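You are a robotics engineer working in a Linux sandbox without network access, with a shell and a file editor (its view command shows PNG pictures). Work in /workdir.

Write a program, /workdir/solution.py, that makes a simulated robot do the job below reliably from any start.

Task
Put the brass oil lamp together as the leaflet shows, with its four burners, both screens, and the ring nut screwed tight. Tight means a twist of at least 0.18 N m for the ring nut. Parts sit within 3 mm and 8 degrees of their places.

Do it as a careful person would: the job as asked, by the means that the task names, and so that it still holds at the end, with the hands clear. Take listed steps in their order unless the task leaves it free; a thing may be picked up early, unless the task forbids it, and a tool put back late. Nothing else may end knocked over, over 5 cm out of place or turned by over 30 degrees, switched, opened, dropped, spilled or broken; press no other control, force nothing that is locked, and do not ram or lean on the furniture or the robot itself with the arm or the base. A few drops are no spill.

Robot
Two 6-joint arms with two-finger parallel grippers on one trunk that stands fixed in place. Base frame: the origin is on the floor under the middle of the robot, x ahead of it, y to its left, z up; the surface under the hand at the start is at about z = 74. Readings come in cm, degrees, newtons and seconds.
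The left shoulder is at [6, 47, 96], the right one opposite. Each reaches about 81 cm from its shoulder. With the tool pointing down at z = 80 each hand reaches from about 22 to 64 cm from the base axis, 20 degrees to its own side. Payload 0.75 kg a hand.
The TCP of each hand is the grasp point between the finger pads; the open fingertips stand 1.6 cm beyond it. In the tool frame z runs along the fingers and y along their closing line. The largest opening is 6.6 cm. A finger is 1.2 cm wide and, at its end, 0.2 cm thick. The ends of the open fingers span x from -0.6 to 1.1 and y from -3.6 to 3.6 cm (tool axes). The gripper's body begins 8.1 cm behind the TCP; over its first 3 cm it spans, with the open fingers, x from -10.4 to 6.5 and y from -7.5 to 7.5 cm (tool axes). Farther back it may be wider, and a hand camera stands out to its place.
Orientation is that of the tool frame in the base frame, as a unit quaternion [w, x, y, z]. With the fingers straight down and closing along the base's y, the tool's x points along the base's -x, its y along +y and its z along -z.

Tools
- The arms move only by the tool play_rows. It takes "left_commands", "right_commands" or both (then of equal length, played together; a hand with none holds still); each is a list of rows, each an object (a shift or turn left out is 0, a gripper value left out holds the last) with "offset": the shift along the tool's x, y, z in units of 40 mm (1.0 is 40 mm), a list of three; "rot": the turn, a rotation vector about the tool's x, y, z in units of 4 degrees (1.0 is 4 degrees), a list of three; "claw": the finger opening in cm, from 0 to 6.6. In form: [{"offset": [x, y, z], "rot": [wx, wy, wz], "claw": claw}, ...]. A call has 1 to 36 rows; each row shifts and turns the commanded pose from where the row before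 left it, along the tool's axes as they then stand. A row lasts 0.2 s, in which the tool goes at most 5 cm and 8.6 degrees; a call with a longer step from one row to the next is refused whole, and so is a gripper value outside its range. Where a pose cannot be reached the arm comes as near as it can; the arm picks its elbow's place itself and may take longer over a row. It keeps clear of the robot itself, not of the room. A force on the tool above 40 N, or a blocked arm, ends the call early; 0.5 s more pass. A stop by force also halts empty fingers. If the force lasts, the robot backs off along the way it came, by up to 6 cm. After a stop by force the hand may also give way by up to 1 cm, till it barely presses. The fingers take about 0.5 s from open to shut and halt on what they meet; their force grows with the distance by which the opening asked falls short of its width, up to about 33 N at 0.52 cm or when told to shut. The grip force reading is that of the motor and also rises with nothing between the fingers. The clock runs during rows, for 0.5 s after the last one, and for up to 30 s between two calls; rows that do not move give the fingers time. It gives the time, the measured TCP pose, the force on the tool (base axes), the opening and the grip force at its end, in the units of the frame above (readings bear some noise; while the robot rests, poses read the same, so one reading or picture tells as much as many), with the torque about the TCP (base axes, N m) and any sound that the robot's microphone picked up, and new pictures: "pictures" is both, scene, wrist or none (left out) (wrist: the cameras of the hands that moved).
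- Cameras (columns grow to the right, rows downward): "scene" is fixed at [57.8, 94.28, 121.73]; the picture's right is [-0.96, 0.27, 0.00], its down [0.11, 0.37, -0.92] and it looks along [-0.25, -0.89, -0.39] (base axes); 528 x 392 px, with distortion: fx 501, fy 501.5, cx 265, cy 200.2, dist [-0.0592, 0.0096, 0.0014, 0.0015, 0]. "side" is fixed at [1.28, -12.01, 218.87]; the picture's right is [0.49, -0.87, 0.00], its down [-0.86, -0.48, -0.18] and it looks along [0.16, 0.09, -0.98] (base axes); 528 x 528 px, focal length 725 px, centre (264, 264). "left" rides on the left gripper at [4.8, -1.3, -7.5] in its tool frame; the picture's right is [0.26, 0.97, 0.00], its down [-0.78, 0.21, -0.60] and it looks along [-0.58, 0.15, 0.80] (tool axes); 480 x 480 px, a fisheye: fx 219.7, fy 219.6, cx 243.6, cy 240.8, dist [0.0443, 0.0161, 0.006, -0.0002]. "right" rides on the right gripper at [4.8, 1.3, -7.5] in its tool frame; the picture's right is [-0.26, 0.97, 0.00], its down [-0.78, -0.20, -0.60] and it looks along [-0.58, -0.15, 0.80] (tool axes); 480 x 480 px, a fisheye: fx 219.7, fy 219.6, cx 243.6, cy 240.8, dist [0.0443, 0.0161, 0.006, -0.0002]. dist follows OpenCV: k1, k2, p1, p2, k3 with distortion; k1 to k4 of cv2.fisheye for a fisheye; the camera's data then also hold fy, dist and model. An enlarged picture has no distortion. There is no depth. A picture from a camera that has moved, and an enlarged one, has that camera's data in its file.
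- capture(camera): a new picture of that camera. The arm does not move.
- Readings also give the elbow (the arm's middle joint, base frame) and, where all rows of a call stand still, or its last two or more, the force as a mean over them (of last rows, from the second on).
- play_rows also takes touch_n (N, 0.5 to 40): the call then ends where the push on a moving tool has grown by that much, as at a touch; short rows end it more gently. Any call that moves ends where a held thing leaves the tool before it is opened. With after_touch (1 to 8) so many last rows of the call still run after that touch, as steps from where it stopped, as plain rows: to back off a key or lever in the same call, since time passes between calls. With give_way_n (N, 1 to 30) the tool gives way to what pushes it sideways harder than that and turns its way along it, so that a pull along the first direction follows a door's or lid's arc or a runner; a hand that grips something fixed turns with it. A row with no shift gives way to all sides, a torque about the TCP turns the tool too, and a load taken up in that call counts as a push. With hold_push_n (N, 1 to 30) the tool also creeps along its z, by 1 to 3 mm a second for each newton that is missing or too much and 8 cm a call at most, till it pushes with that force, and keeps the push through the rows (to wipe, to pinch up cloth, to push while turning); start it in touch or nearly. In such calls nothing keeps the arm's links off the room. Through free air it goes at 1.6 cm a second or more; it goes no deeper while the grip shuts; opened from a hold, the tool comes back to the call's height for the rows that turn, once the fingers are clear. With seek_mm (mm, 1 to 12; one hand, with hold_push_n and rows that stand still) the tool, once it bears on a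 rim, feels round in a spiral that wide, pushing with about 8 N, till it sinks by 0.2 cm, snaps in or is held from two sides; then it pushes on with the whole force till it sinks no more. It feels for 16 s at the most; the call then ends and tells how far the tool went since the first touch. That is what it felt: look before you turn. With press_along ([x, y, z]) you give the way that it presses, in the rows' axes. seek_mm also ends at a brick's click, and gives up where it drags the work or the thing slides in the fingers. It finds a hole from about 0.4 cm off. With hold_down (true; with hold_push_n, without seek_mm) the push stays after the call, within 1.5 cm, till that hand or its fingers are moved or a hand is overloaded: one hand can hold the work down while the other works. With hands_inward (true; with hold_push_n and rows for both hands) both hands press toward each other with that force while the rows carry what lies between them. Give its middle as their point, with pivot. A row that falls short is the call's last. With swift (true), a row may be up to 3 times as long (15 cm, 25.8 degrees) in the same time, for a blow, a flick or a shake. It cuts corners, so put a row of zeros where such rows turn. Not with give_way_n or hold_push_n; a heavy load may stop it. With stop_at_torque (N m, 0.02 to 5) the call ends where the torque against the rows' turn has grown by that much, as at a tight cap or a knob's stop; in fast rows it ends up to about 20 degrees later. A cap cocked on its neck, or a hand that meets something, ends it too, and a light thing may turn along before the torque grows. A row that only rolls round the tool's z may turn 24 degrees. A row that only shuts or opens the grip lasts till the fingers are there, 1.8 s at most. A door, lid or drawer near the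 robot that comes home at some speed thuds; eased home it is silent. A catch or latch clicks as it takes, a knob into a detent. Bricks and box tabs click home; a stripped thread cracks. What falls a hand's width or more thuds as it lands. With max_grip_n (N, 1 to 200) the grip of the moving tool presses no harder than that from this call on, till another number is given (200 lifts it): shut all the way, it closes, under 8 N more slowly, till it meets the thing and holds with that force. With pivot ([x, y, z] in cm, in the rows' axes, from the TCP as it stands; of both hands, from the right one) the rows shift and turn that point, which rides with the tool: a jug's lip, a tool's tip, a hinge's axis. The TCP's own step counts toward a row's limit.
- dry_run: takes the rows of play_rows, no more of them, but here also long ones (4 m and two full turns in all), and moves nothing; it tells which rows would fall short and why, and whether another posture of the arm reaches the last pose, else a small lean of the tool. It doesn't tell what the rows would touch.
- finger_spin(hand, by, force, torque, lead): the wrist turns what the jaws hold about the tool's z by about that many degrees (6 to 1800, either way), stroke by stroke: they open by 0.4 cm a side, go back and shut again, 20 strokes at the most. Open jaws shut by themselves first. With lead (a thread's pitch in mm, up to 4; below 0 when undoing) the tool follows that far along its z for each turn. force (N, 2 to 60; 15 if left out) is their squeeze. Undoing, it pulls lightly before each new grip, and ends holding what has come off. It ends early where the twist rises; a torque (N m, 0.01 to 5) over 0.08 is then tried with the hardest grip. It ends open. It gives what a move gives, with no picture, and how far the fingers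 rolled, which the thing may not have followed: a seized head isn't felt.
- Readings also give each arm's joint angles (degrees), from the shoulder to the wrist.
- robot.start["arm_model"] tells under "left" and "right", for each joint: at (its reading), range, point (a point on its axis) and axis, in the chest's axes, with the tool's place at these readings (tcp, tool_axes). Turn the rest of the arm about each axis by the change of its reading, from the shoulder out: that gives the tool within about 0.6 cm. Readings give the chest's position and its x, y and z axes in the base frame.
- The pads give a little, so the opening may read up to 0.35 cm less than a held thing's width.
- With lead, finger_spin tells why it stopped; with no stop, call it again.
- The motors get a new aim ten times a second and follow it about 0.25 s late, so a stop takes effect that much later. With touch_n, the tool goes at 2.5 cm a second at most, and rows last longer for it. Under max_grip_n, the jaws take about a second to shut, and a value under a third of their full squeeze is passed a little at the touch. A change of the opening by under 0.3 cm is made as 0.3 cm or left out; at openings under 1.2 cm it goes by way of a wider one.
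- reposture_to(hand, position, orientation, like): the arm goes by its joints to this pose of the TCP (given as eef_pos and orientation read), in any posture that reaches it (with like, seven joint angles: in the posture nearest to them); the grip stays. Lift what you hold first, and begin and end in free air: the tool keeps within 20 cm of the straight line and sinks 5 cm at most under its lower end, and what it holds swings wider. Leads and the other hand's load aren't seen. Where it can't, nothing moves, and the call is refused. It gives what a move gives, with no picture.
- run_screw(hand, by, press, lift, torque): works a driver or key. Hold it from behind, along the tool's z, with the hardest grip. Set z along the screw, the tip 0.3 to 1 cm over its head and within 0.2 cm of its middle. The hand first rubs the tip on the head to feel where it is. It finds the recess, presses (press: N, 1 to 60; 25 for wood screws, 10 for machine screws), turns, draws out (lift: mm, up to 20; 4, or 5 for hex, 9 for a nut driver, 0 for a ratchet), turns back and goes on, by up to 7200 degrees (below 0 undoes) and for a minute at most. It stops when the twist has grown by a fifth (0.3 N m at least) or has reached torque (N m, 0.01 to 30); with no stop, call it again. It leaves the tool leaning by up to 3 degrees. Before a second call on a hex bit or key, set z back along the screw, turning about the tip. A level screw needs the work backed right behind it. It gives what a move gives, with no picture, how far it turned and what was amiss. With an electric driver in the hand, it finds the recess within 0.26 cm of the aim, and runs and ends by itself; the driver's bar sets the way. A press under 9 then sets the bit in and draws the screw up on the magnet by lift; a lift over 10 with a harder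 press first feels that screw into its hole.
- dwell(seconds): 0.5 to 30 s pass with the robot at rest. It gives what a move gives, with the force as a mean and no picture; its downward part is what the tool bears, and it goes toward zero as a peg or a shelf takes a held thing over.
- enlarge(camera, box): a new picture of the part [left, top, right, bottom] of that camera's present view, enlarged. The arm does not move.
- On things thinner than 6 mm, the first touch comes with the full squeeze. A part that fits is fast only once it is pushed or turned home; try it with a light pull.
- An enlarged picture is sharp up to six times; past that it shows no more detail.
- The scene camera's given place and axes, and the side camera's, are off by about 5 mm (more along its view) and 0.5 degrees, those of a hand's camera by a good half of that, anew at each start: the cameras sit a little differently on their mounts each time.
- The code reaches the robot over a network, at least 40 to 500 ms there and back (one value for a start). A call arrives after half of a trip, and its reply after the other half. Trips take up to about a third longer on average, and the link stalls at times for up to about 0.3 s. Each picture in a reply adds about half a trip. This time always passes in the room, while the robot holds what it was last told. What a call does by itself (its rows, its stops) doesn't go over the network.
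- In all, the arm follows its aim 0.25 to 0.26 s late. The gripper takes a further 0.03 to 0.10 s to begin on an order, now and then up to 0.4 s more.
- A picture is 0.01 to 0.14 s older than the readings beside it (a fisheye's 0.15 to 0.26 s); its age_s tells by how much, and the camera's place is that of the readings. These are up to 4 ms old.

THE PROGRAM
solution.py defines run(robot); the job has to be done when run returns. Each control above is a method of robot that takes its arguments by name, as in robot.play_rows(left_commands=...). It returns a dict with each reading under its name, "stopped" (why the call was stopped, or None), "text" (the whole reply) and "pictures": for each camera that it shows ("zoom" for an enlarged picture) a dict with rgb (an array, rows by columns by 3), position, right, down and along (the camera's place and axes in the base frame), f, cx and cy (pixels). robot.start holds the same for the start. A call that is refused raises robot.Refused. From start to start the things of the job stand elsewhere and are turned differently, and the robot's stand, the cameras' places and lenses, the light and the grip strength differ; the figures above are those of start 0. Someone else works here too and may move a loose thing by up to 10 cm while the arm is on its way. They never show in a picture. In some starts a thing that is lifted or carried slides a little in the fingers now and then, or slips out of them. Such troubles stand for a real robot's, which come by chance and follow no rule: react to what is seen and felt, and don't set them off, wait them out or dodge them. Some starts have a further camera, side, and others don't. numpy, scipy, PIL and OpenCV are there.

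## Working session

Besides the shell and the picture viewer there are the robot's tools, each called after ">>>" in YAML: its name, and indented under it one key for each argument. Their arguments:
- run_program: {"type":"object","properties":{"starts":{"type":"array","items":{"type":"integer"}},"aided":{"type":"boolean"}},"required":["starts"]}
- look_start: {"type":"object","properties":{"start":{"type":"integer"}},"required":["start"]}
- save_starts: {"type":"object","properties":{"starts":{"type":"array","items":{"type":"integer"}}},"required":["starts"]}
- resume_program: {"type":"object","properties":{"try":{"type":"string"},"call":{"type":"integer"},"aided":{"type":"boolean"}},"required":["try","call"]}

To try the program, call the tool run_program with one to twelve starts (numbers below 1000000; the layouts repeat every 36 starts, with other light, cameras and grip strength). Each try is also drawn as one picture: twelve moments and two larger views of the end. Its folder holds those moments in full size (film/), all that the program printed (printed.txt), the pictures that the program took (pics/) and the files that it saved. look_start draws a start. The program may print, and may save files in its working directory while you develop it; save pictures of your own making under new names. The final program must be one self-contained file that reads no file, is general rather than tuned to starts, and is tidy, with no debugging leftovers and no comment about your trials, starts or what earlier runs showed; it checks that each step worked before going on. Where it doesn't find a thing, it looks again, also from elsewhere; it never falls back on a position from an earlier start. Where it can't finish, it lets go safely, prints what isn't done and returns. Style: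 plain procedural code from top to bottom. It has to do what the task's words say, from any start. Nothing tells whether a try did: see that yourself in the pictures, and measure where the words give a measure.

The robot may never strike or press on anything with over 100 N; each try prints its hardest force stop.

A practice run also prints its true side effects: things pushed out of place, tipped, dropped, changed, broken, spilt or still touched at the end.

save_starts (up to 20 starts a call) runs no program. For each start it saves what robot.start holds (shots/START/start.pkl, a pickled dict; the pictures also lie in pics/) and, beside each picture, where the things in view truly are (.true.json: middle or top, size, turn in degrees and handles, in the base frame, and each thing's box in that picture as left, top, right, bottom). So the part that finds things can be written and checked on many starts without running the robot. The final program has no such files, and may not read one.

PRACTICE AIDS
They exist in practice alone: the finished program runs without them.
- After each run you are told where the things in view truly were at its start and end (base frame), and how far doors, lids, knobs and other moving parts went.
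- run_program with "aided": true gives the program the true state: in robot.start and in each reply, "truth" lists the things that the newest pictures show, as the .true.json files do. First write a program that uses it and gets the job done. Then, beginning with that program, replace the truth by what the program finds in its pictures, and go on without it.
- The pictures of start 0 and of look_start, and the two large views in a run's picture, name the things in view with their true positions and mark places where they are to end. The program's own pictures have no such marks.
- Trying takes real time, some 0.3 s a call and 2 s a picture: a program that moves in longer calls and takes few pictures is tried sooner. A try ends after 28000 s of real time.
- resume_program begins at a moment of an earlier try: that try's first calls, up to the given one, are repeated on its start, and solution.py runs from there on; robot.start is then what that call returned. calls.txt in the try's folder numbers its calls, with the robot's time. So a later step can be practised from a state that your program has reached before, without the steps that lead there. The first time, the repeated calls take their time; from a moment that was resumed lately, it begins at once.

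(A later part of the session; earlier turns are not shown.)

>>> run_program:
  starts: [3024,3025,3026,3027,3028,3029,3030,3031,3032,3033,3034,3035]

```text
start 3024: the program ran to its end; ended at 1568 s after 815 calls; force stops 0; side effects: none; picture: runs/059_start3024/film.png
truly, at the start (base frame, cm): lamp foot middle [27.6, -0.4, 84.5], turned -89.0 degrees; baluster stem middle [20.4, 19.4, 76.2], turned -78.0 degrees; drip dish middle [30.8, 36.6, 75.2], turned 148.0 degrees; oil font middle [37.7, 18.6, 76.1], turned -2.0 degrees; wick burner middle [43.1, 4.8, 75.6], turned 166.0 degrees; wick burner middle [34.1, 9.1, 75.6], turned 20.0 degrees; wick burner middle [28.4, 14.6, 75.6], turned 82.0 degrees; wick burner middle [42.6, -31.1, 75.6], turned -30.0 degrees; copper lid middle [49.7, 27.9, 74.9], turned -88.0 degrees; screen bracket middle [26.6, -29.0, 74.7], turned 12.0 degrees; ball spacer middle [52.0, -27.6, 75.4], turned 48.0 degrees; green screen middle [37.1, -12.7, 78.2], turned -87.0 degrees; green screen middle [37.4, -18.7, 78.2], turned -87.0 degrees; ring nut middle [39.4, -2.5, 74.9], turned -165.0 degrees; burner holder middle [31.5, -15.7, 74.8], turned -87.0 degrees; leaflet middle [69.3, 0.9, 87.3], turned -76.0 degrees
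truly, at the end (base frame, cm): lamp foot middle [27.2, -2.4, 84.5], turned -89.0 degrees; baluster stem middle [27.3, -2.4, 78.8], turned -48.0 degrees; drip dish middle [27.2, -2.4, 82.3], turned -32.0 degrees; oil font middle [27.2, -2.4, 85.6], turned -2.0 degrees; wick burner middle [23.0, 2.1, 87.1], turned 165.0 degrees; wick burner middle [31.7, 1.9, 87.1], turned 20.0 degrees; wick burner middle [31.5, -6.9, 87.1], turned 96.0 degrees; wick burner middle [22.7, -6.6, 87.1], turned 11.0 degrees; copper lid middle [27.3, -2.4, 88.6], turned -134.0 degrees; screen bracket middle [27.2, -2.4, 90.2], turned -1.0 degrees; ball spacer middle [27.2, -2.3, 92.3], turned 123.0 degrees; green screen middle [19.7, -2.2, 93.4], turned -1.0 degrees; green screen middle [34.7, -2.6, 93.4], turned -1.0 degrees; ring nut middle [27.3, -2.4, 96.7], turned 37.0 degrees; burner holder middle [31.5, -15.7, 74.8], turned -87.0 degrees
the lamp is put together

start 3025: the program ran to its end; ended at 1341 s after 887 calls; force stops 0; side effects: none; picture: runs/059_start3025/film.png
truly, at the start (base frame, cm): lamp foot middle [52.6, 7.1, 84.5], turned -7.0 degrees; baluster stem middle [35.8, 7.2, 76.2], turned -141.0 degrees; drip dish middle [34.1, 37.7, 75.2], turned 84.0 degrees; oil font middle [52.3, 24.0, 76.1], turned 41.0 degrees; wick burner middle [31.7, 26.5, 75.6], turned -160.0 degrees; wick burner middle [36.1, -23.0, 75.6], turned -147.0 degrees; wick burner middle [46.2, -22.5, 75.6], turned -129.0 degrees; wick burner middle [42.0, -0.9, 75.6], turned 38.0 degrees; copper lid middle [55.2, 47.1, 74.9], turned -86.0 degrees; screen bracket middle [57.6, -13.3, 74.7], turned -116.0 degrees; ball spacer middle [48.8, -17.4, 75.4], turned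 151.0 degrees; green screen middle [39.5, -8.0, 78.2], turned -76.0 degrees; green screen middle [40.9, -13.8, 78.2], turned -76.0 degrees; ring nut middle [38.7, -31.7, 74.9], turned 142.0 degrees; burner holder middle [34.6, -12.0, 74.8], turned -76.0 degrees
truly, at the end (base frame, cm): lamp foot middle [31.4, 7.5, 84.5], turned -11.0 degrees; baluster stem middle [31.4, 7.5, 78.8], turned 38.0 degrees; drip dish middle [31.4, 7.5, 82.3], turned 96.0 degrees; oil font middle [31.4, 7.5, 85.6], turned 43.0 degrees; wick burner middle [31.6, 13.6, 87.1], turned -177.0 degrees; wick burner middle [25.2, 7.6, 87.1], turned -149.0 degrees; wick burner middle [31.2, 1.3, 87.1], turned -101.0 degrees; wick burner middle [37.7, 7.3, 87.1], turned 20.0 degrees; copper lid middle [31.4, 7.5, 88.6], turned -147.0 degrees; screen bracket middle [31.4, 7.5, 90.2], turned -47.0 degrees; ball spacer middle [31.4, 7.5, 92.3], turned 164.0 degrees; green screen middle [26.4, 13.0, 93.4], turned -47.0 degrees; green screen middle [36.5, 1.9, 93.4], turned -47.0 degrees; ring nut middle [31.4, 7.5, 96.7], turned 97.0 degrees; burner holder middle [34.6, -12.0, 74.8], turned -76.0 degrees
the lamp is put together

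start 3026: the program ran to its end; ended at 1445 s after 881 calls; force stops 0; side effects: none; picture: runs/059_start3026/film.png
truly, at the start (base frame, cm): lamp foot middle [38.2, 9.9, 84.5], turned 169.0 degrees; baluster stem middle [49.9, 4.1, 76.2], turned 169.0 degrees; drip dish middle [34.8, 39.9, 75.2], turned 122.0 degrees; oil font middle [54.1, 26.2, 76.1], turned 10.0 degrees; wick burner middle [24.6, 15.5, 75.6], turned -116.0 degrees; wick burner middle [53.5, -14.8, 75.6], turned -152.0 degrees; wick burner middle [44.2, 25.3, 75.6], turned 70.0 degrees; wick burner middle [49.4, 9.4, 75.6], turned 85.0 degrees; copper lid middle [60.3, 39.8, 74.9], turned -71.0 degrees; screen bracket middle [48.5, -24.8, 74.7], turned 31.0 degrees; ball spacer middle [27.9, -22.3, 75.4], turned -127.0 degrees; green screen middle [41.1, -5.0, 78.2], turned -91.0 degrees; green screen middle [41.0, -11.0, 78.2], turned -91.0 degrees; ring nut middle [61.1, -6.3, 74.9], turned 72.0 degrees; burner holder middle [35.3, -7.6, 74.8], turned -91.0 degrees; leaflet middle [76.4, 5.1, 87.3], turned -90.0 degrees
truly, at the end (base frame, cm): lamp foot middle [38.0, 9.9, 84.5], turned 167.0 degrees; baluster stem middle [38.0, 9.9, 78.8], turned 122.0 degrees; drip dish middle [38.0, 9.9, 82.3], turned 139.0 degrees; oil font middle [38.1, 9.9, 85.6], turned -18.0 degrees; wick burner middle [43.5, 12.8, 87.1], turned -42.0 degrees; wick burner middle [32.6, 7.0, 87.1], turned -130.0 degrees; wick burner middle [35.2, 15.4, 87.1], turned 57.0 degrees; wick burner middle [40.9, 4.4, 87.1], turned -128.0 degrees; copper lid middle [38.1, 9.9, 88.6], turned -103.0 degrees; screen bracket middle [38.0, 9.9, 90.2], turned -17.0 degrees; ball spacer middle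 [38.0, 9.9, 92.3], turned 158.0 degrees; green screen middle [45.2, 7.6, 93.4], turned 163.0 degrees; green screen middle [30.9, 12.1, 93.4], turned -17.0 degrees; ring nut middle [38.0, 10.0, 96.7], turned 82.0 degrees
the arm was stopped: stopped in row 9 (right hand): the held thing left the tool; the commanded pose is now the measured one
the lamp is put together

start 3027: the program ran to its end; ended at 1324 s after 929 calls; force stops 0; side effects: none; picture: runs/059_start3027/film.png
truly, at the start (base frame, cm): lamp foot middle [51.1, 3.4, 84.5], turned 95.0 degrees; baluster stem middle [32.9, 10.8, 76.2], turned -15.0 degrees; drip dish middle [40.3, 28.7, 75.2], turned 91.0 degrees; oil font middle [57.5, 24.9, 76.1], turned -175.0 degrees; wick burner middle [39.6, -27.3, 75.6], turned -131.0 degrees; wick burner middle [37.0, -3.9, 75.6], turned 69.0 degrees; wick burner middle [39.3, 0.6, 75.6], turned 55.0 degrees; wick burner middle [62.2, 5.5, 75.6], turned 108.0 degrees; copper lid middle [65.0, 42.0, 74.9], turned -75.0 degrees; screen bracket middle [57.1, -17.1, 74.7], turned 95.0 degrees; ball spacer middle [30.5, 1.4, 75.4], turned 170.0 degrees; green screen middle [48.7, -10.4, 78.2], turned -87.0 degrees; green screen middle [49.1, -16.4, 78.2], turned -87.0 degrees; ring nut middle [48.8, -25.8, 74.9], turned 89.0 degrees; burner holder middle [43.1, -13.4, 74.8], turned -87.0 degrees
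truly, at the end (base frame, cm): lamp foot middle [35.4, 12.6, 84.5], turned 92.0 degrees; baluster stem middle [35.4, 12.7, 78.8], turned -64.0 degrees; drip dish middle [35.4, 12.6, 82.3], turned 117.0 degrees; oil font middle [35.4, 12.6, 85.6], turned 161.0 degrees; wick burner middle [32.8, 18.2, 87.1], turned -54.0 degrees; wick burner middle [38.1, 7.0, 87.1], turned 51.0 degrees; wick burner middle [29.9, 9.9, 87.1], turned 71.0 degrees; wick burner middle [41.0, 15.3, 87.1], turned 49.0 degrees; copper lid middle [35.4, 12.6, 88.6], turned -124.0 degrees; screen bracket middle [35.4, 12.6, 90.2], turned 160.0 degrees; ball spacer middle [35.4, 12.6, 92.3], turned -165.0 degrees; green screen middle [42.6, 10.0, 93.4], turned -20.0 degrees; green screen middle [28.3, 15.2, 93.4], turned -20.0 degrees; ring nut middle [35.4, 12.7, 96.7], turned 61.0 degrees; burner holder middle [43.1, -13.5, 74.8], turned -87.0 degrees
the lamp is put together

start 3028: the program ran to its end; ended at 1551 s after 899 calls; force stops 0; side effects: none; picture: runs/059_start3028/film.png
truly, at the start (base frame, cm): lamp foot middle [49.0, 1.0, 84.5], turned 142.0 degrees; baluster stem middle [30.4, 3.4, 76.2], turned 73.0 degrees; drip dish middle [34.6, 31.3, 75.2], turned 12.0 degrees; oil font middle [51.5, 19.6, 76.1], turned 78.0 degrees; wick burner middle [48.1, -42.0, 75.6], turned -51.0 degrees; wick burner middle [63.4, -19.5, 75.6], turned 121.0 degrees; wick burner middle [44.3, -29.4, 75.6], turned 124.0 degrees; wick burner middle [40.0, -26.1, 74.8], turned 13.0 degrees; copper lid middle [61.0, 35.7, 74.9], turned -74.0 degrees; screen bracket middle [35.8, 4.0, 74.7], turned 87.0 degrees; ball spacer middle [29.5, -33.8, 75.4], turned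 -157.0 degrees; green screen middle [38.8, -14.6, 78.2], turned -77.0 degrees; green screen middle [40.1, -20.4, 78.2], turned -77.0 degrees; ring nut middle [52.9, -19.5, 74.9], turned -143.0 degrees; burner holder middle [33.8, -18.5, 74.8], turned -77.0 degrees; leaflet middle [74.2, 6.0, 87.3], turned -84.0 degrees
truly, at the end (base frame, cm): lamp foot middle [32.5, 6.0, 84.5], turned 142.0 degrees; baluster stem middle [32.5, 6.0, 78.8], turned -122.0 degrees; drip dish middle [32.5, 6.0, 82.3], turned -154.0 degrees; oil font middle [32.5, 6.0, 85.6], turned 59.0 degrees; wick burner middle [26.5, 4.5, 87.1], turned -22.0 degrees; wick burner middle [34.0, -0.1, 87.1], turned 150.0 degrees; wick burner middle [38.5, 7.5, 87.1], turned 152.0 degrees; wick burner middle [31.0, 11.9, 87.1], turned 35.0 degrees; copper lid middle [32.5, 6.0, 88.6], turned -119.0 degrees; screen bracket middle [32.5, 6.0, 90.2], turned 149.0 degrees; ball spacer middle [32.5, 6.0, 92.3], turned -173.0 degrees; green screen middle [26.0, 9.8, 93.4], turned -31.0 degrees; green screen middle [39.0, 2.1, 93.4], turned -31.0 degrees; ring nut middle [32.4, 6.0, 96.7], turned 174.0 degrees; burner holder middle [33.7, -18.5, 74.8], turned -77.0 degrees
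the lamp is put together

start 3029: the program ran to its end; ended at 1328 s after 941 calls; force stops 0; side effects: none; picture: runs/059_start3029/film.png
truly, at the start (base frame, cm): lamp foot middle [47.2, 4.6, 84.5], turned 54.0 degrees; baluster stem middle [37.9, 17.3, 76.2], turned -149.0 degrees; drip dish middle [39.8, 42.3, 75.2], turned 105.0 degrees; oil font middle [59.5, 22.4, 76.1], turned -83.0 degrees; wick burner middle [49.7, -5.2, 74.8], turned -180.0 degrees; wick burner middle [31.2, -24.6, 75.6], turned 97.0 degrees; wick burner middle [35.4, -4.6, 75.6], turned -9.0 degrees; wick burner middle [54.6, -33.7, 75.6], turned -89.0 degrees; copper lid middle [61.4, 37.2, 74.9], turned -92.0 degrees; screen bracket middle [50.1, -26.2, 74.7], turned 163.0 degrees; ball spacer middle [30.3, -12.0, 75.4], turned 0.0 degrees; green screen middle [48.5, -11.5, 78.2], turned -90.0 degrees; green screen middle [48.5, -17.5, 78.2], turned -90.0 degrees; ring nut middle [32.9, 7.3, 74.9], turned 69.0 degrees; burner holder middle [42.8, -14.2, 74.8], turned -90.0 degrees; leaflet middle [80.2, 12.1, 87.3], turned -94.0 degrees
truly, at the end (base frame, cm): lamp foot middle [34.2, 9.1, 84.5], turned 55.0 degrees; baluster stem middle [34.1, 9.1, 78.8], turned -130.0 degrees; drip dish middle [34.1, 9.1, 82.3], turned -92.0 degrees; oil font middle [34.2, 9.1, 85.6], turned -134.0 degrees; wick burner middle [34.2, 15.3, 87.1], turned -145.0 degrees; wick burner middle [40.4, 9.2, 87.1], turned 82.0 degrees; wick burner middle [34.2, 2.9, 87.1], turned 8.0 degrees; wick burner middle [28.0, 9.0, 87.1], turned -44.0 degrees; copper lid middle [34.2, 9.1, 88.6], turned -138.0 degrees; screen bracket middle [34.2, 9.1, 90.2], turned 135.0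 degrees; ball spacer middle [34.2, 9.1, 92.3], turned -30.0 degrees; green screen middle [28.9, 14.4, 93.4], turned -45.0 degrees; green screen middle [39.5, 3.9, 93.4], turned -45.0 degrees; ring nut middle [34.2, 9.1, 96.7], turned -9.0 degrees; burner holder middle [42.7, -14.3, 74.8], turned -90.0 degrees
the arm was stopped: stopped in row 8 (left hand): the held thing left the tool; the commanded pose is now the measured one
the lamp is put together

start 3030: the program ran to its end; ended at 1371 s after 834 calls; force stops 0; side effects: none; picture: runs/059_start3030/film.png
truly, at the start (base frame, cm): lamp foot middle [45.8, 4.6, 84.5], turned 10.0 degrees; baluster stem middle [34.7, 16.6, 76.2], turned 41.0 degrees; drip dish middle [40.0, 34.3, 75.2], turned 166.0 degrees; oil font middle [61.1, 13.8, 76.1], turned -90.0 degrees; wick burner middle [67.2, -22.1, 75.6], turned 53.0 degrees; wick burner middle [28.2, 13.9, 75.6], turned 62.0 degrees; wick burner middle [61.1, -32.3, 75.6], turned -92.0 degrees; wick burner middle [29.6, -6.7, 75.6], turned 131.0 degrees; copper lid middle [60.8, 36.1, 74.9], turned -68.0 degrees; screen bracket middle [61.3, -9.5, 74.7], turned 91.0 degrees; ball spacer middle [49.0, -37.8, 75.4], turned -71.0 degrees; green screen middle [45.7, -12.8, 78.2], turned -74.0 degrees; green screen middle [47.4, -18.6, 78.2], turned -74.0 degrees; ring nut middle [55.8, -8.3, 74.9], turned 122.0 degrees; burner holder middle [40.9, -17.0, 74.8], turned -74.0 degrees
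truly, at the end (base frame, cm): lamp foot middle [37.3, 7.8, 84.5], turned 10.0 degrees; baluster stem middle [37.3, 7.8, 78.8], turned 40.0 degrees; drip dish middle [37.3, 7.8, 82.3], turned -166.0 degrees; oil font middle [37.3, 7.8, 85.6], turned -120.0 degrees; wick burner middle [38.9, 1.8, 87.1], turned 94.0 degrees; wick burner middle [43.3, 9.4, 87.1], turned -14.0 degrees; wick burner middle [31.3, 6.2, 87.1], turned -61.0 degrees; wick burner middle [35.7, 13.8, 87.1], turned 132.0 degrees; copper lid middle [37.3, 7.8, 88.6], turned -113.0 degrees; screen bracket middle [37.3, 7.8, 90.2], turned 150.0 degrees; ball spacer middle [37.3, 7.8, 92.3], turned 19.0 degrees; green screen middle [30.6, 11.7, 93.4], turned -30.0 degrees; green screen middle [43.8, 4.0, 93.4], turned -30.0 degrees; ring nut middle [37.3, 7.8, 96.7], turned 84.0 degrees; burner holder middle [40.8, -17.1, 74.8], turned -75.0 degrees
the lamp is put together

start 3031: the program ran to its end; ended at 1222 s after 854 calls; force stops 0; side effects: none; picture: runs/059_start3031/film.png
truly, at the start (base frame, cm): lamp foot middle [36.5, 0.0, 84.5], turned 162.0 degrees; baluster stem middle [53.0, -4.3, 76.2], turned 172.0 degrees; drip dish middle [40.9, 31.0, 75.2], turned 79.0 degrees; oil font middle [56.3, 11.3, 76.1], turned -85.0 degrees; wick burner middle [62.9, -0.1, 75.6], turned -63.0 degrees; wick burner middle [61.4, -13.9, 75.6], turned -161.0 degrees; wick burner middle [46.8, 2.0, 75.6], turned 74.0 degrees; wick burner middle [50.4, -45.6, 75.6], turned -43.0 degrees; copper lid middle [55.2, 22.9, 74.9], turned -103.0 degrees; screen bracket middle [61.8, -32.3, 74.7], turned 133.0 degrees; ball spacer middle [40.7, -43.9, 75.4], turned 6.0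 degrees; green screen middle [48.5, -16.5, 78.2], turned -90.0 degrees; green screen middle [48.5, -22.5, 78.2], turned -90.0 degrees; ring nut middle [49.1, -31.0, 74.9], turned -147.0 degrees; burner holder middle [42.8, -19.2, 74.8], turned -90.0 degrees
truly, at the end (base frame, cm): lamp foot middle [35.4, -5.2, 84.5], turned 158.0 degrees; baluster stem middle [35.4, -5.2, 78.8], turned -177.0 degrees; drip dish middle [35.4, -5.3, 82.3], turned -79.0 degrees; oil font middle [35.4, -5.2, 85.6], turned -108.0 degrees; wick burner middle [40.9, -2.5, 87.1], turned 37.0 degrees; wick burner middle [29.9, -8.0, 87.1], turned -150.0 degrees; wick burner middle [32.6, 0.2, 87.1], turned 100.0 degrees; wick burner middle [38.2, -10.8, 87.1], turned 28.0 degrees; copper lid middle [35.4, -5.3, 88.6], turned -142.0 degrees; screen bracket middle [35.4, -5.3, 90.2], turned 162.0 degrees; ball spacer middle [35.4, -5.3, 92.3], turned 92.0 degrees; green screen middle [42.6, -7.6, 93.4], turned -18.0 degrees; green screen middle [28.3, -2.9, 93.4], turned -19.0 degrees; ring nut middle [35.3, -5.2, 96.7], turned -174.0 degrees; burner holder middle [42.6, -19.3, 74.8], turned -91.0 degrees
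the dish is not between the fingers
the dish is not where it was seen
the lamp is put together

start 3032: the program ran to its end; ended at 1317 s after 899 calls; force stops 0; side effects: none; picture: runs/059_start3032/film.png
truly, at the start (base frame, cm): lamp foot middle [49.3, 9.8, 84.5], turned 157.0 degrees; baluster stem middle [32.4, 16.4, 76.2], turned -145.0 degrees; drip dish middle [36.7, 53.1, 75.2], turned -97.0 degrees; oil font middle [50.1, 28.9, 76.1], turned -20.0 degrees; wick burner middle [27.6, -9.9, 75.6], turned 19.0 degrees; wick burner middle [35.3, 4.1, 75.6], turned 13.0 degrees; wick burner middle [39.9, 20.3, 75.6], turned -110.0 degrees; wick burner middle [27.4, 0.4, 75.6], turned -66.0 degrees; copper lid middle [52.5, 47.4, 74.9], turned -82.0 degrees; screen bracket middle [58.3, -8.6, 74.7], turned -73.0 degrees; ball spacer middle [28.1, -22.1, 75.4], turned -179.0 degrees; green screen middle [48.0, -5.8, 78.2], turned -94.0 degrees; green screen middle [47.5, -11.8, 78.2], turned -94.0 degrees; ring nut middle [40.6, -21.7, 74.9], turned 35.0 degrees; burner holder middle [42.0, -8.1, 74.8], turned -94.0 degrees
truly, at the end (base frame, cm): lamp foot middle [32.5, 5.7, 84.5], turned 151.0 degrees; baluster stem middle [32.6, 5.7, 78.8], turned -131.0 degrees; drip dish middle [32.6, 5.8, 82.3], turned -113.0 degrees; oil font middle [32.6, 5.7, 85.6], turned -29.0 degrees; wick burner middle [34.2, -0.2, 87.1], turned 33.0 degrees; wick burner middle [30.9, 11.7, 87.1], turned 14.0 degrees; wick burner middle [26.6, 4.0, 87.1], turned -111.0 degrees; wick burner middle [38.5, 7.4, 87.1], turned -66.0 degrees; copper lid middle [32.6, 5.8, 88.6], turned -143.0 degrees; screen bracket middle [32.5, 5.7, 90.2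], turned -29.0 degrees; ball spacer middle [32.6, 5.7, 92.3], turned 166.0 degrees; green screen middle [26.2, 9.3, 93.4], turned -29.0 degrees; green screen middle [39.1, 2.0, 93.4], turned -29.0 degrees; ring nut middle [32.5, 5.8, 96.7], turned 143.0 degrees
the lamp is put together

start 3033: the program ran to its end; ended at 1277 s after 858 calls; force stops 0; side effects: none; picture: runs/059_start3033/film.png
truly, at the start (base frame, cm): lamp foot middle [51.6, -6.8, 84.5], turned -15.0 degrees; baluster stem middle [40.0, -9.7, 76.2], turned -165.0 degrees; drip dish middle [37.0, 35.8, 75.2], turned -109.0 degrees; oil font middle [50.6, 16.3, 76.1], turned 169.0 degrees; wick burner middle [34.7, 14.1, 75.6], turned -141.0 degrees; wick burner middle [44.2, -35.4, 75.6], turned 82.0 degrees; wick burner middle [35.6, -34.9, 75.6], turned 168.0 degrees; wick burner middle [39.2, -2.9, 75.6], turned -167.0 degrees; copper lid middle [62.8, 31.0, 74.9], turned -114.0 degrees; screen bracket middle [57.1, -33.0, 74.7], turned 88.0 degrees; ball spacer middle [44.7, -43.5, 75.4], turned 35.0 degrees; green screen middle [44.4, -20.8, 78.2], turned -88.0 degrees; green screen middle [44.7, -26.8, 78.2], turned -88.0 degrees; ring nut middle [29.2, -35.8, 74.9], turned -140.0 degrees; burner holder middle [38.8, -23.7, 74.8], turned -88.0 degrees; leaflet middle [73.9, 2.3, 87.3], turned -93.0 degrees
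truly, at the end (base frame, cm): lamp foot middle [32.3, -6.4, 84.5], turned -15.0 degrees; baluster stem middle [32.2, -6.4, 78.8], turned -91.0 degrees; drip dish middle [32.2, -6.4, 82.3], turned 71.0 degrees; oil font middle [32.3, -6.5, 85.6], turned 133.0 degrees; wick burner middle [26.1, -6.3, 87.1], turned -159.0 degrees; wick burner middle [32.0, -12.7, 87.1], turned 126.0 degrees; wick burner middle [38.4, -6.7, 87.1], turned -119.0 degrees; wick burner middle [32.5, -0.3, 87.1], turned -168.0 degrees; copper lid middle [32.3, -6.5, 88.6], turned -160.0 degrees; screen bracket middle [32.3, -6.5, 90.2], turned 132.0 degrees; ball spacer middle [32.3, -6.4, 92.3], turned 109.0 degrees; green screen middle [27.1, -0.7, 93.4], turned -48.0 degrees; green screen middle [37.3, -12.0, 93.4], turned -47.0 degrees; ring nut middle [32.3, -6.4, 96.7], turned 37.0 degrees; burner holder middle [38.6, -23.8, 74.8], turned -88.0 degrees
the lamp is put together

start 3034: the program ran to its end; ended at 1255 s after 851 calls; force stops 0; side effects: none; picture: runs/059_start3034/film.png
truly, at the start (base frame, cm): lamp foot middle [52.9, 2.9, 84.5], turned -82.0 degrees; baluster stem middle [39.8, 30.8, 76.2], turned 30.0 degrees; drip dish middle [39.0, 47.0, 75.2], turned 12.0 degrees; oil font middle [50.0, 18.2, 76.1], turned 165.0 degrees; wick burner middle [32.9, 15.7, 75.6], turned 147.0 degrees; wick burner middle [40.6, -28.5, 75.6], turned -6.0 degrees; wick burner middle [36.3, 9.6, 75.6], turned -33.0 degrees; wick burner middle [32.1, -37.2, 75.6], turned 102.0 degrees; copper lid middle [55.9, 31.6, 74.9], turned -113.0 degrees; screen bracket middle [58.2, -21.5, 74.7], turned -88.0 degrees; ball spacer middle [49.0, -32.5,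 75.4], turned 137.0 degrees; green screen middle [51.2, -13.4, 78.2], turned -92.0 degrees; green screen middle [51.0, -19.4, 78.2], turned -92.0 degrees; ring nut middle [31.2, -16.5, 74.9], turned 90.0 degrees; burner holder middle [45.3, -15.9, 74.8], turned -92.0 degrees
truly, at the end (base frame, cm): lamp foot middle [33.6, 4.1, 84.5], turned -85.0 degrees; baluster stem middle [33.7, 4.1, 78.8], turned 13.0 degrees; drip dish middle [33.6, 4.1, 82.3], turned 10.0 degrees; oil font middle [33.7, 4.1, 85.6], turned 163.0 degrees; wick burner middle [39.1, 7.0, 87.1], turned 145.0 degrees; wick burner middle [28.2, 1.3, 87.1], turned 8.0 degrees; wick burner middle [30.8, 9.6, 87.1], turned -65.0 degrees; wick burner middle [36.5, -1.4, 87.1], turned -155.0 degrees; copper lid middle [33.6, 4.1, 88.6], turned -160.0 degrees; screen bracket middle [33.6, 4.1, 90.2], turned 162.0 degrees; ball spacer middle [33.6, 4.1, 92.3], turned 179.0 degrees; green screen middle [40.8, 1.9, 93.4], turned -18.0 degrees; green screen middle [26.5, 6.4, 93.4], turned -17.0 degrees; ring nut middle [33.6, 4.1, 96.7], turned -176.0 degrees; burner holder middle [45.3, -16.0, 74.8], turned -93.0 degrees
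the lamp is put together

start 3035: the program ran to its end; ended at 1576 s after 899 calls; force stops 0; side effects: none; picture: runs/059_start3035/film.png
truly, at the start (base frame, cm): lamp foot middle [53.4, 5.4, 84.5], turned 104.0 degrees; baluster stem middle [30.4, 6.7, 76.2], turned -178.0 degrees; drip dish middle [37.9, 36.3, 75.2], turned -91.0 degrees; oil font middle [60.7, 29.1, 76.1], turned -176.0 degrees; wick burner middle [37.5, 4.9, 75.6], turned -132.0 degrees; wick burner middle [32.9, -29.1, 75.6], turned -40.0 degrees; wick burner middle [31.3, -33.4, 75.6], turned 16.0 degrees; wick burner middle [40.3, -27.9, 75.6], turned 103.0 degrees; copper lid middle [54.4, 44.6, 74.9], turned -117.0 degrees; screen bracket middle [55.7, -28.6, 74.7], turned -172.0 degrees; ball spacer middle [31.8, -24.2, 75.4], turned 84.0 degrees; green screen middle [48.2, -10.4, 78.2], turned -88.0 degrees; green screen middle [48.4, -16.4, 78.2], turned -88.0 degrees; ring nut middle [64.8, -15.9, 74.9], turned 65.0 degrees; burner holder middle [42.5, -13.4, 74.8], turned -88.0 degrees
truly, at the end (base frame, cm): lamp foot middle [34.9, 5.6, 84.5], turned 103.0 degrees; baluster stem middle [34.9, 5.6, 78.8], turned -179.0 degrees; drip dish middle [34.9, 5.6, 82.3], turned 103.0 degrees; oil font middle [34.9, 5.6, 85.6], turned 134.0 degrees; wick burner middle [34.9, -0.6, 87.1], turned -146.0 degrees; wick burner middle [41.1, 5.5, 87.1], turned -36.0 degrees; wick burner middle [35.0, 11.8, 87.1], turned -89.0 degrees; wick burner middle [28.8, 5.6, 87.1], turned 118.0 degrees; copper lid middle [34.9, 5.6, 88.6], turned -178.0 degrees; screen bracket middle [34.9, 5.6, 90.2], turned -46.0 degrees; ball spacer middle [34.9, 5.6, 92.3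], turned 53.0 degrees; green screen middle [29.7, 10.9, 93.4], turned -46.0 degrees; green screen middle [40.2, 0.2, 93.4], turned -46.0 degrees; ring nut middle [34.9, 5.6, 96.7], turned 1.0 degrees; burner holder middle [42.5, -13.4, 74.8], turned -88.0 degrees
the lamp is put together
```

```bash
cd /workdir; cmp solution.py runs/059_start3035/solution.py && cmp solution.py runs/058_start3012/solution.py && echo same; grep -l "left the tool" runs/05[89]_*/printed.txt; grep -h "not done" runs/05[89]_*/printed.txt | wc -l; python - <<'E'
from PIL import Image, ImageDraw
import glob
W=Image.new('RGB',(6*300,4*250))
for i,s in enumerate(range(3012,3036)):
    f=sorted(glob.glob(f'/workdir/runs/05[89]_start{s}/film/11_*.png'))[0]
    im=Image.open(f).convert('RGB').crop((200,70,500,320))
    ImageDraw.Draw(im).text((4,4),str(s),fill=(255,255,0)); W.paste(im,(i%6*300,i//6*250))
W.save('/workdir/dev/v.png')
E
```

```text
same
runs/058_start3018/printed.txt
runs/059_start3026/printed.txt
runs/059_start3029/printed.txt
0
```

View /workdir/dev/v.png

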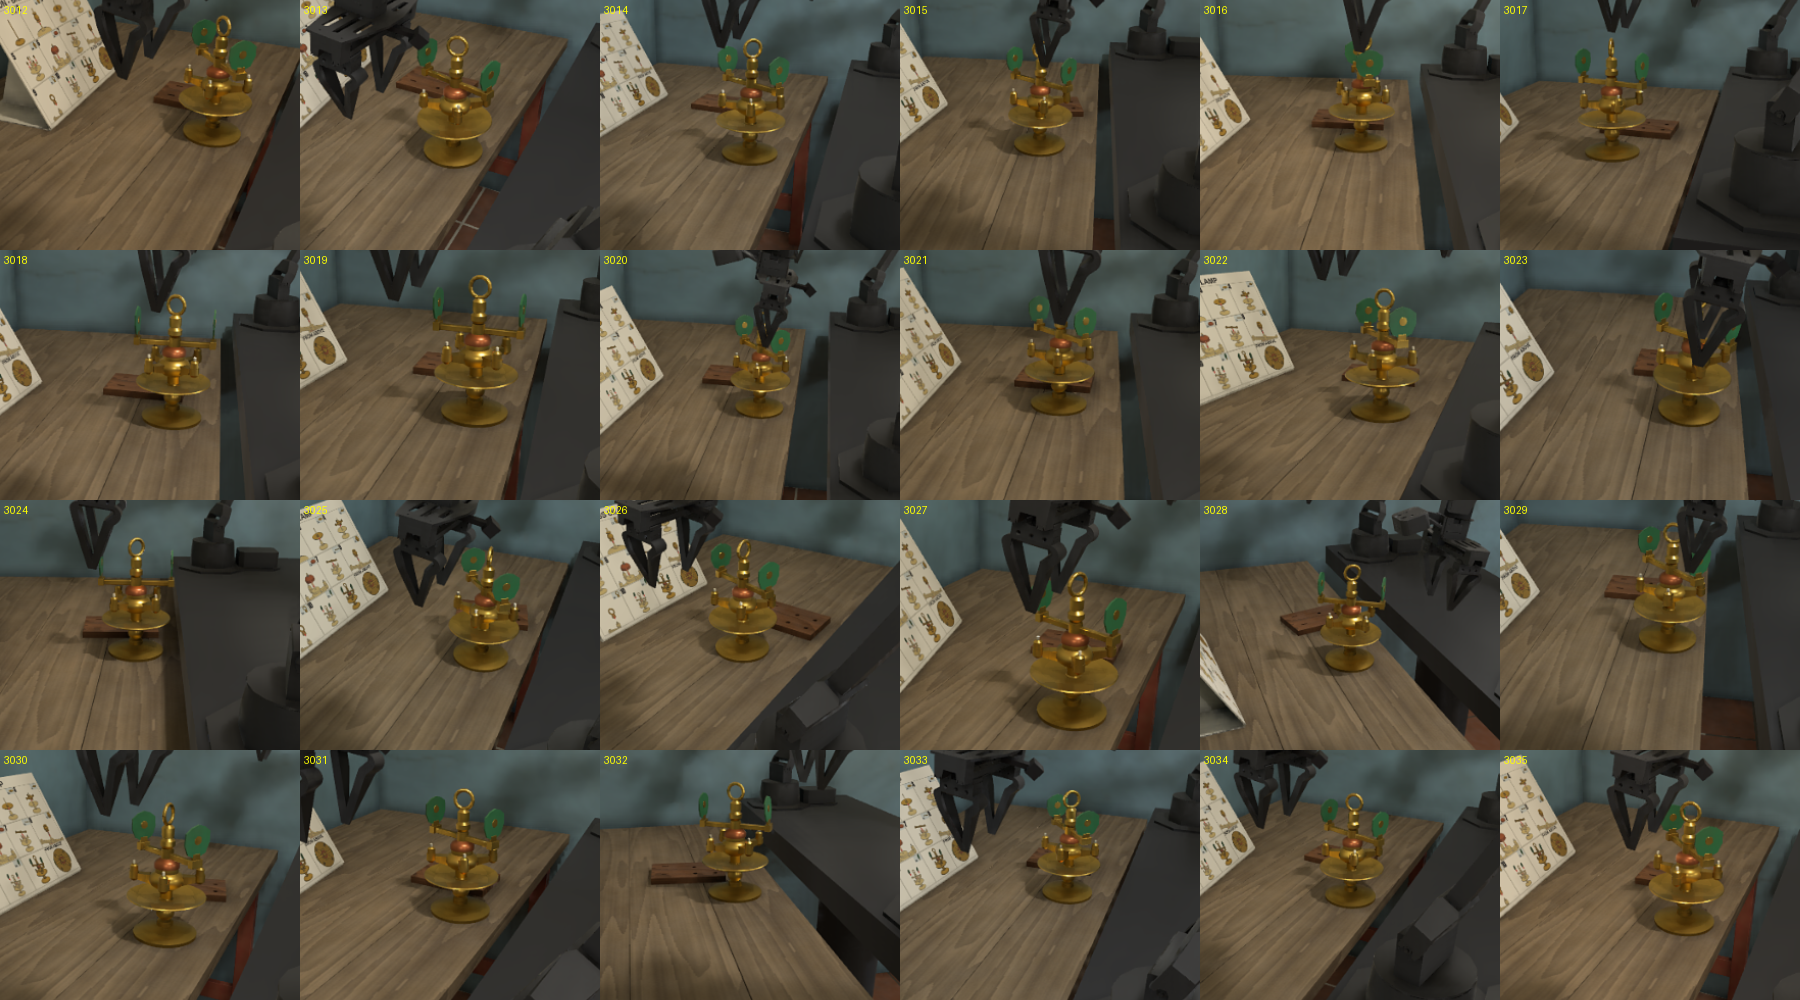

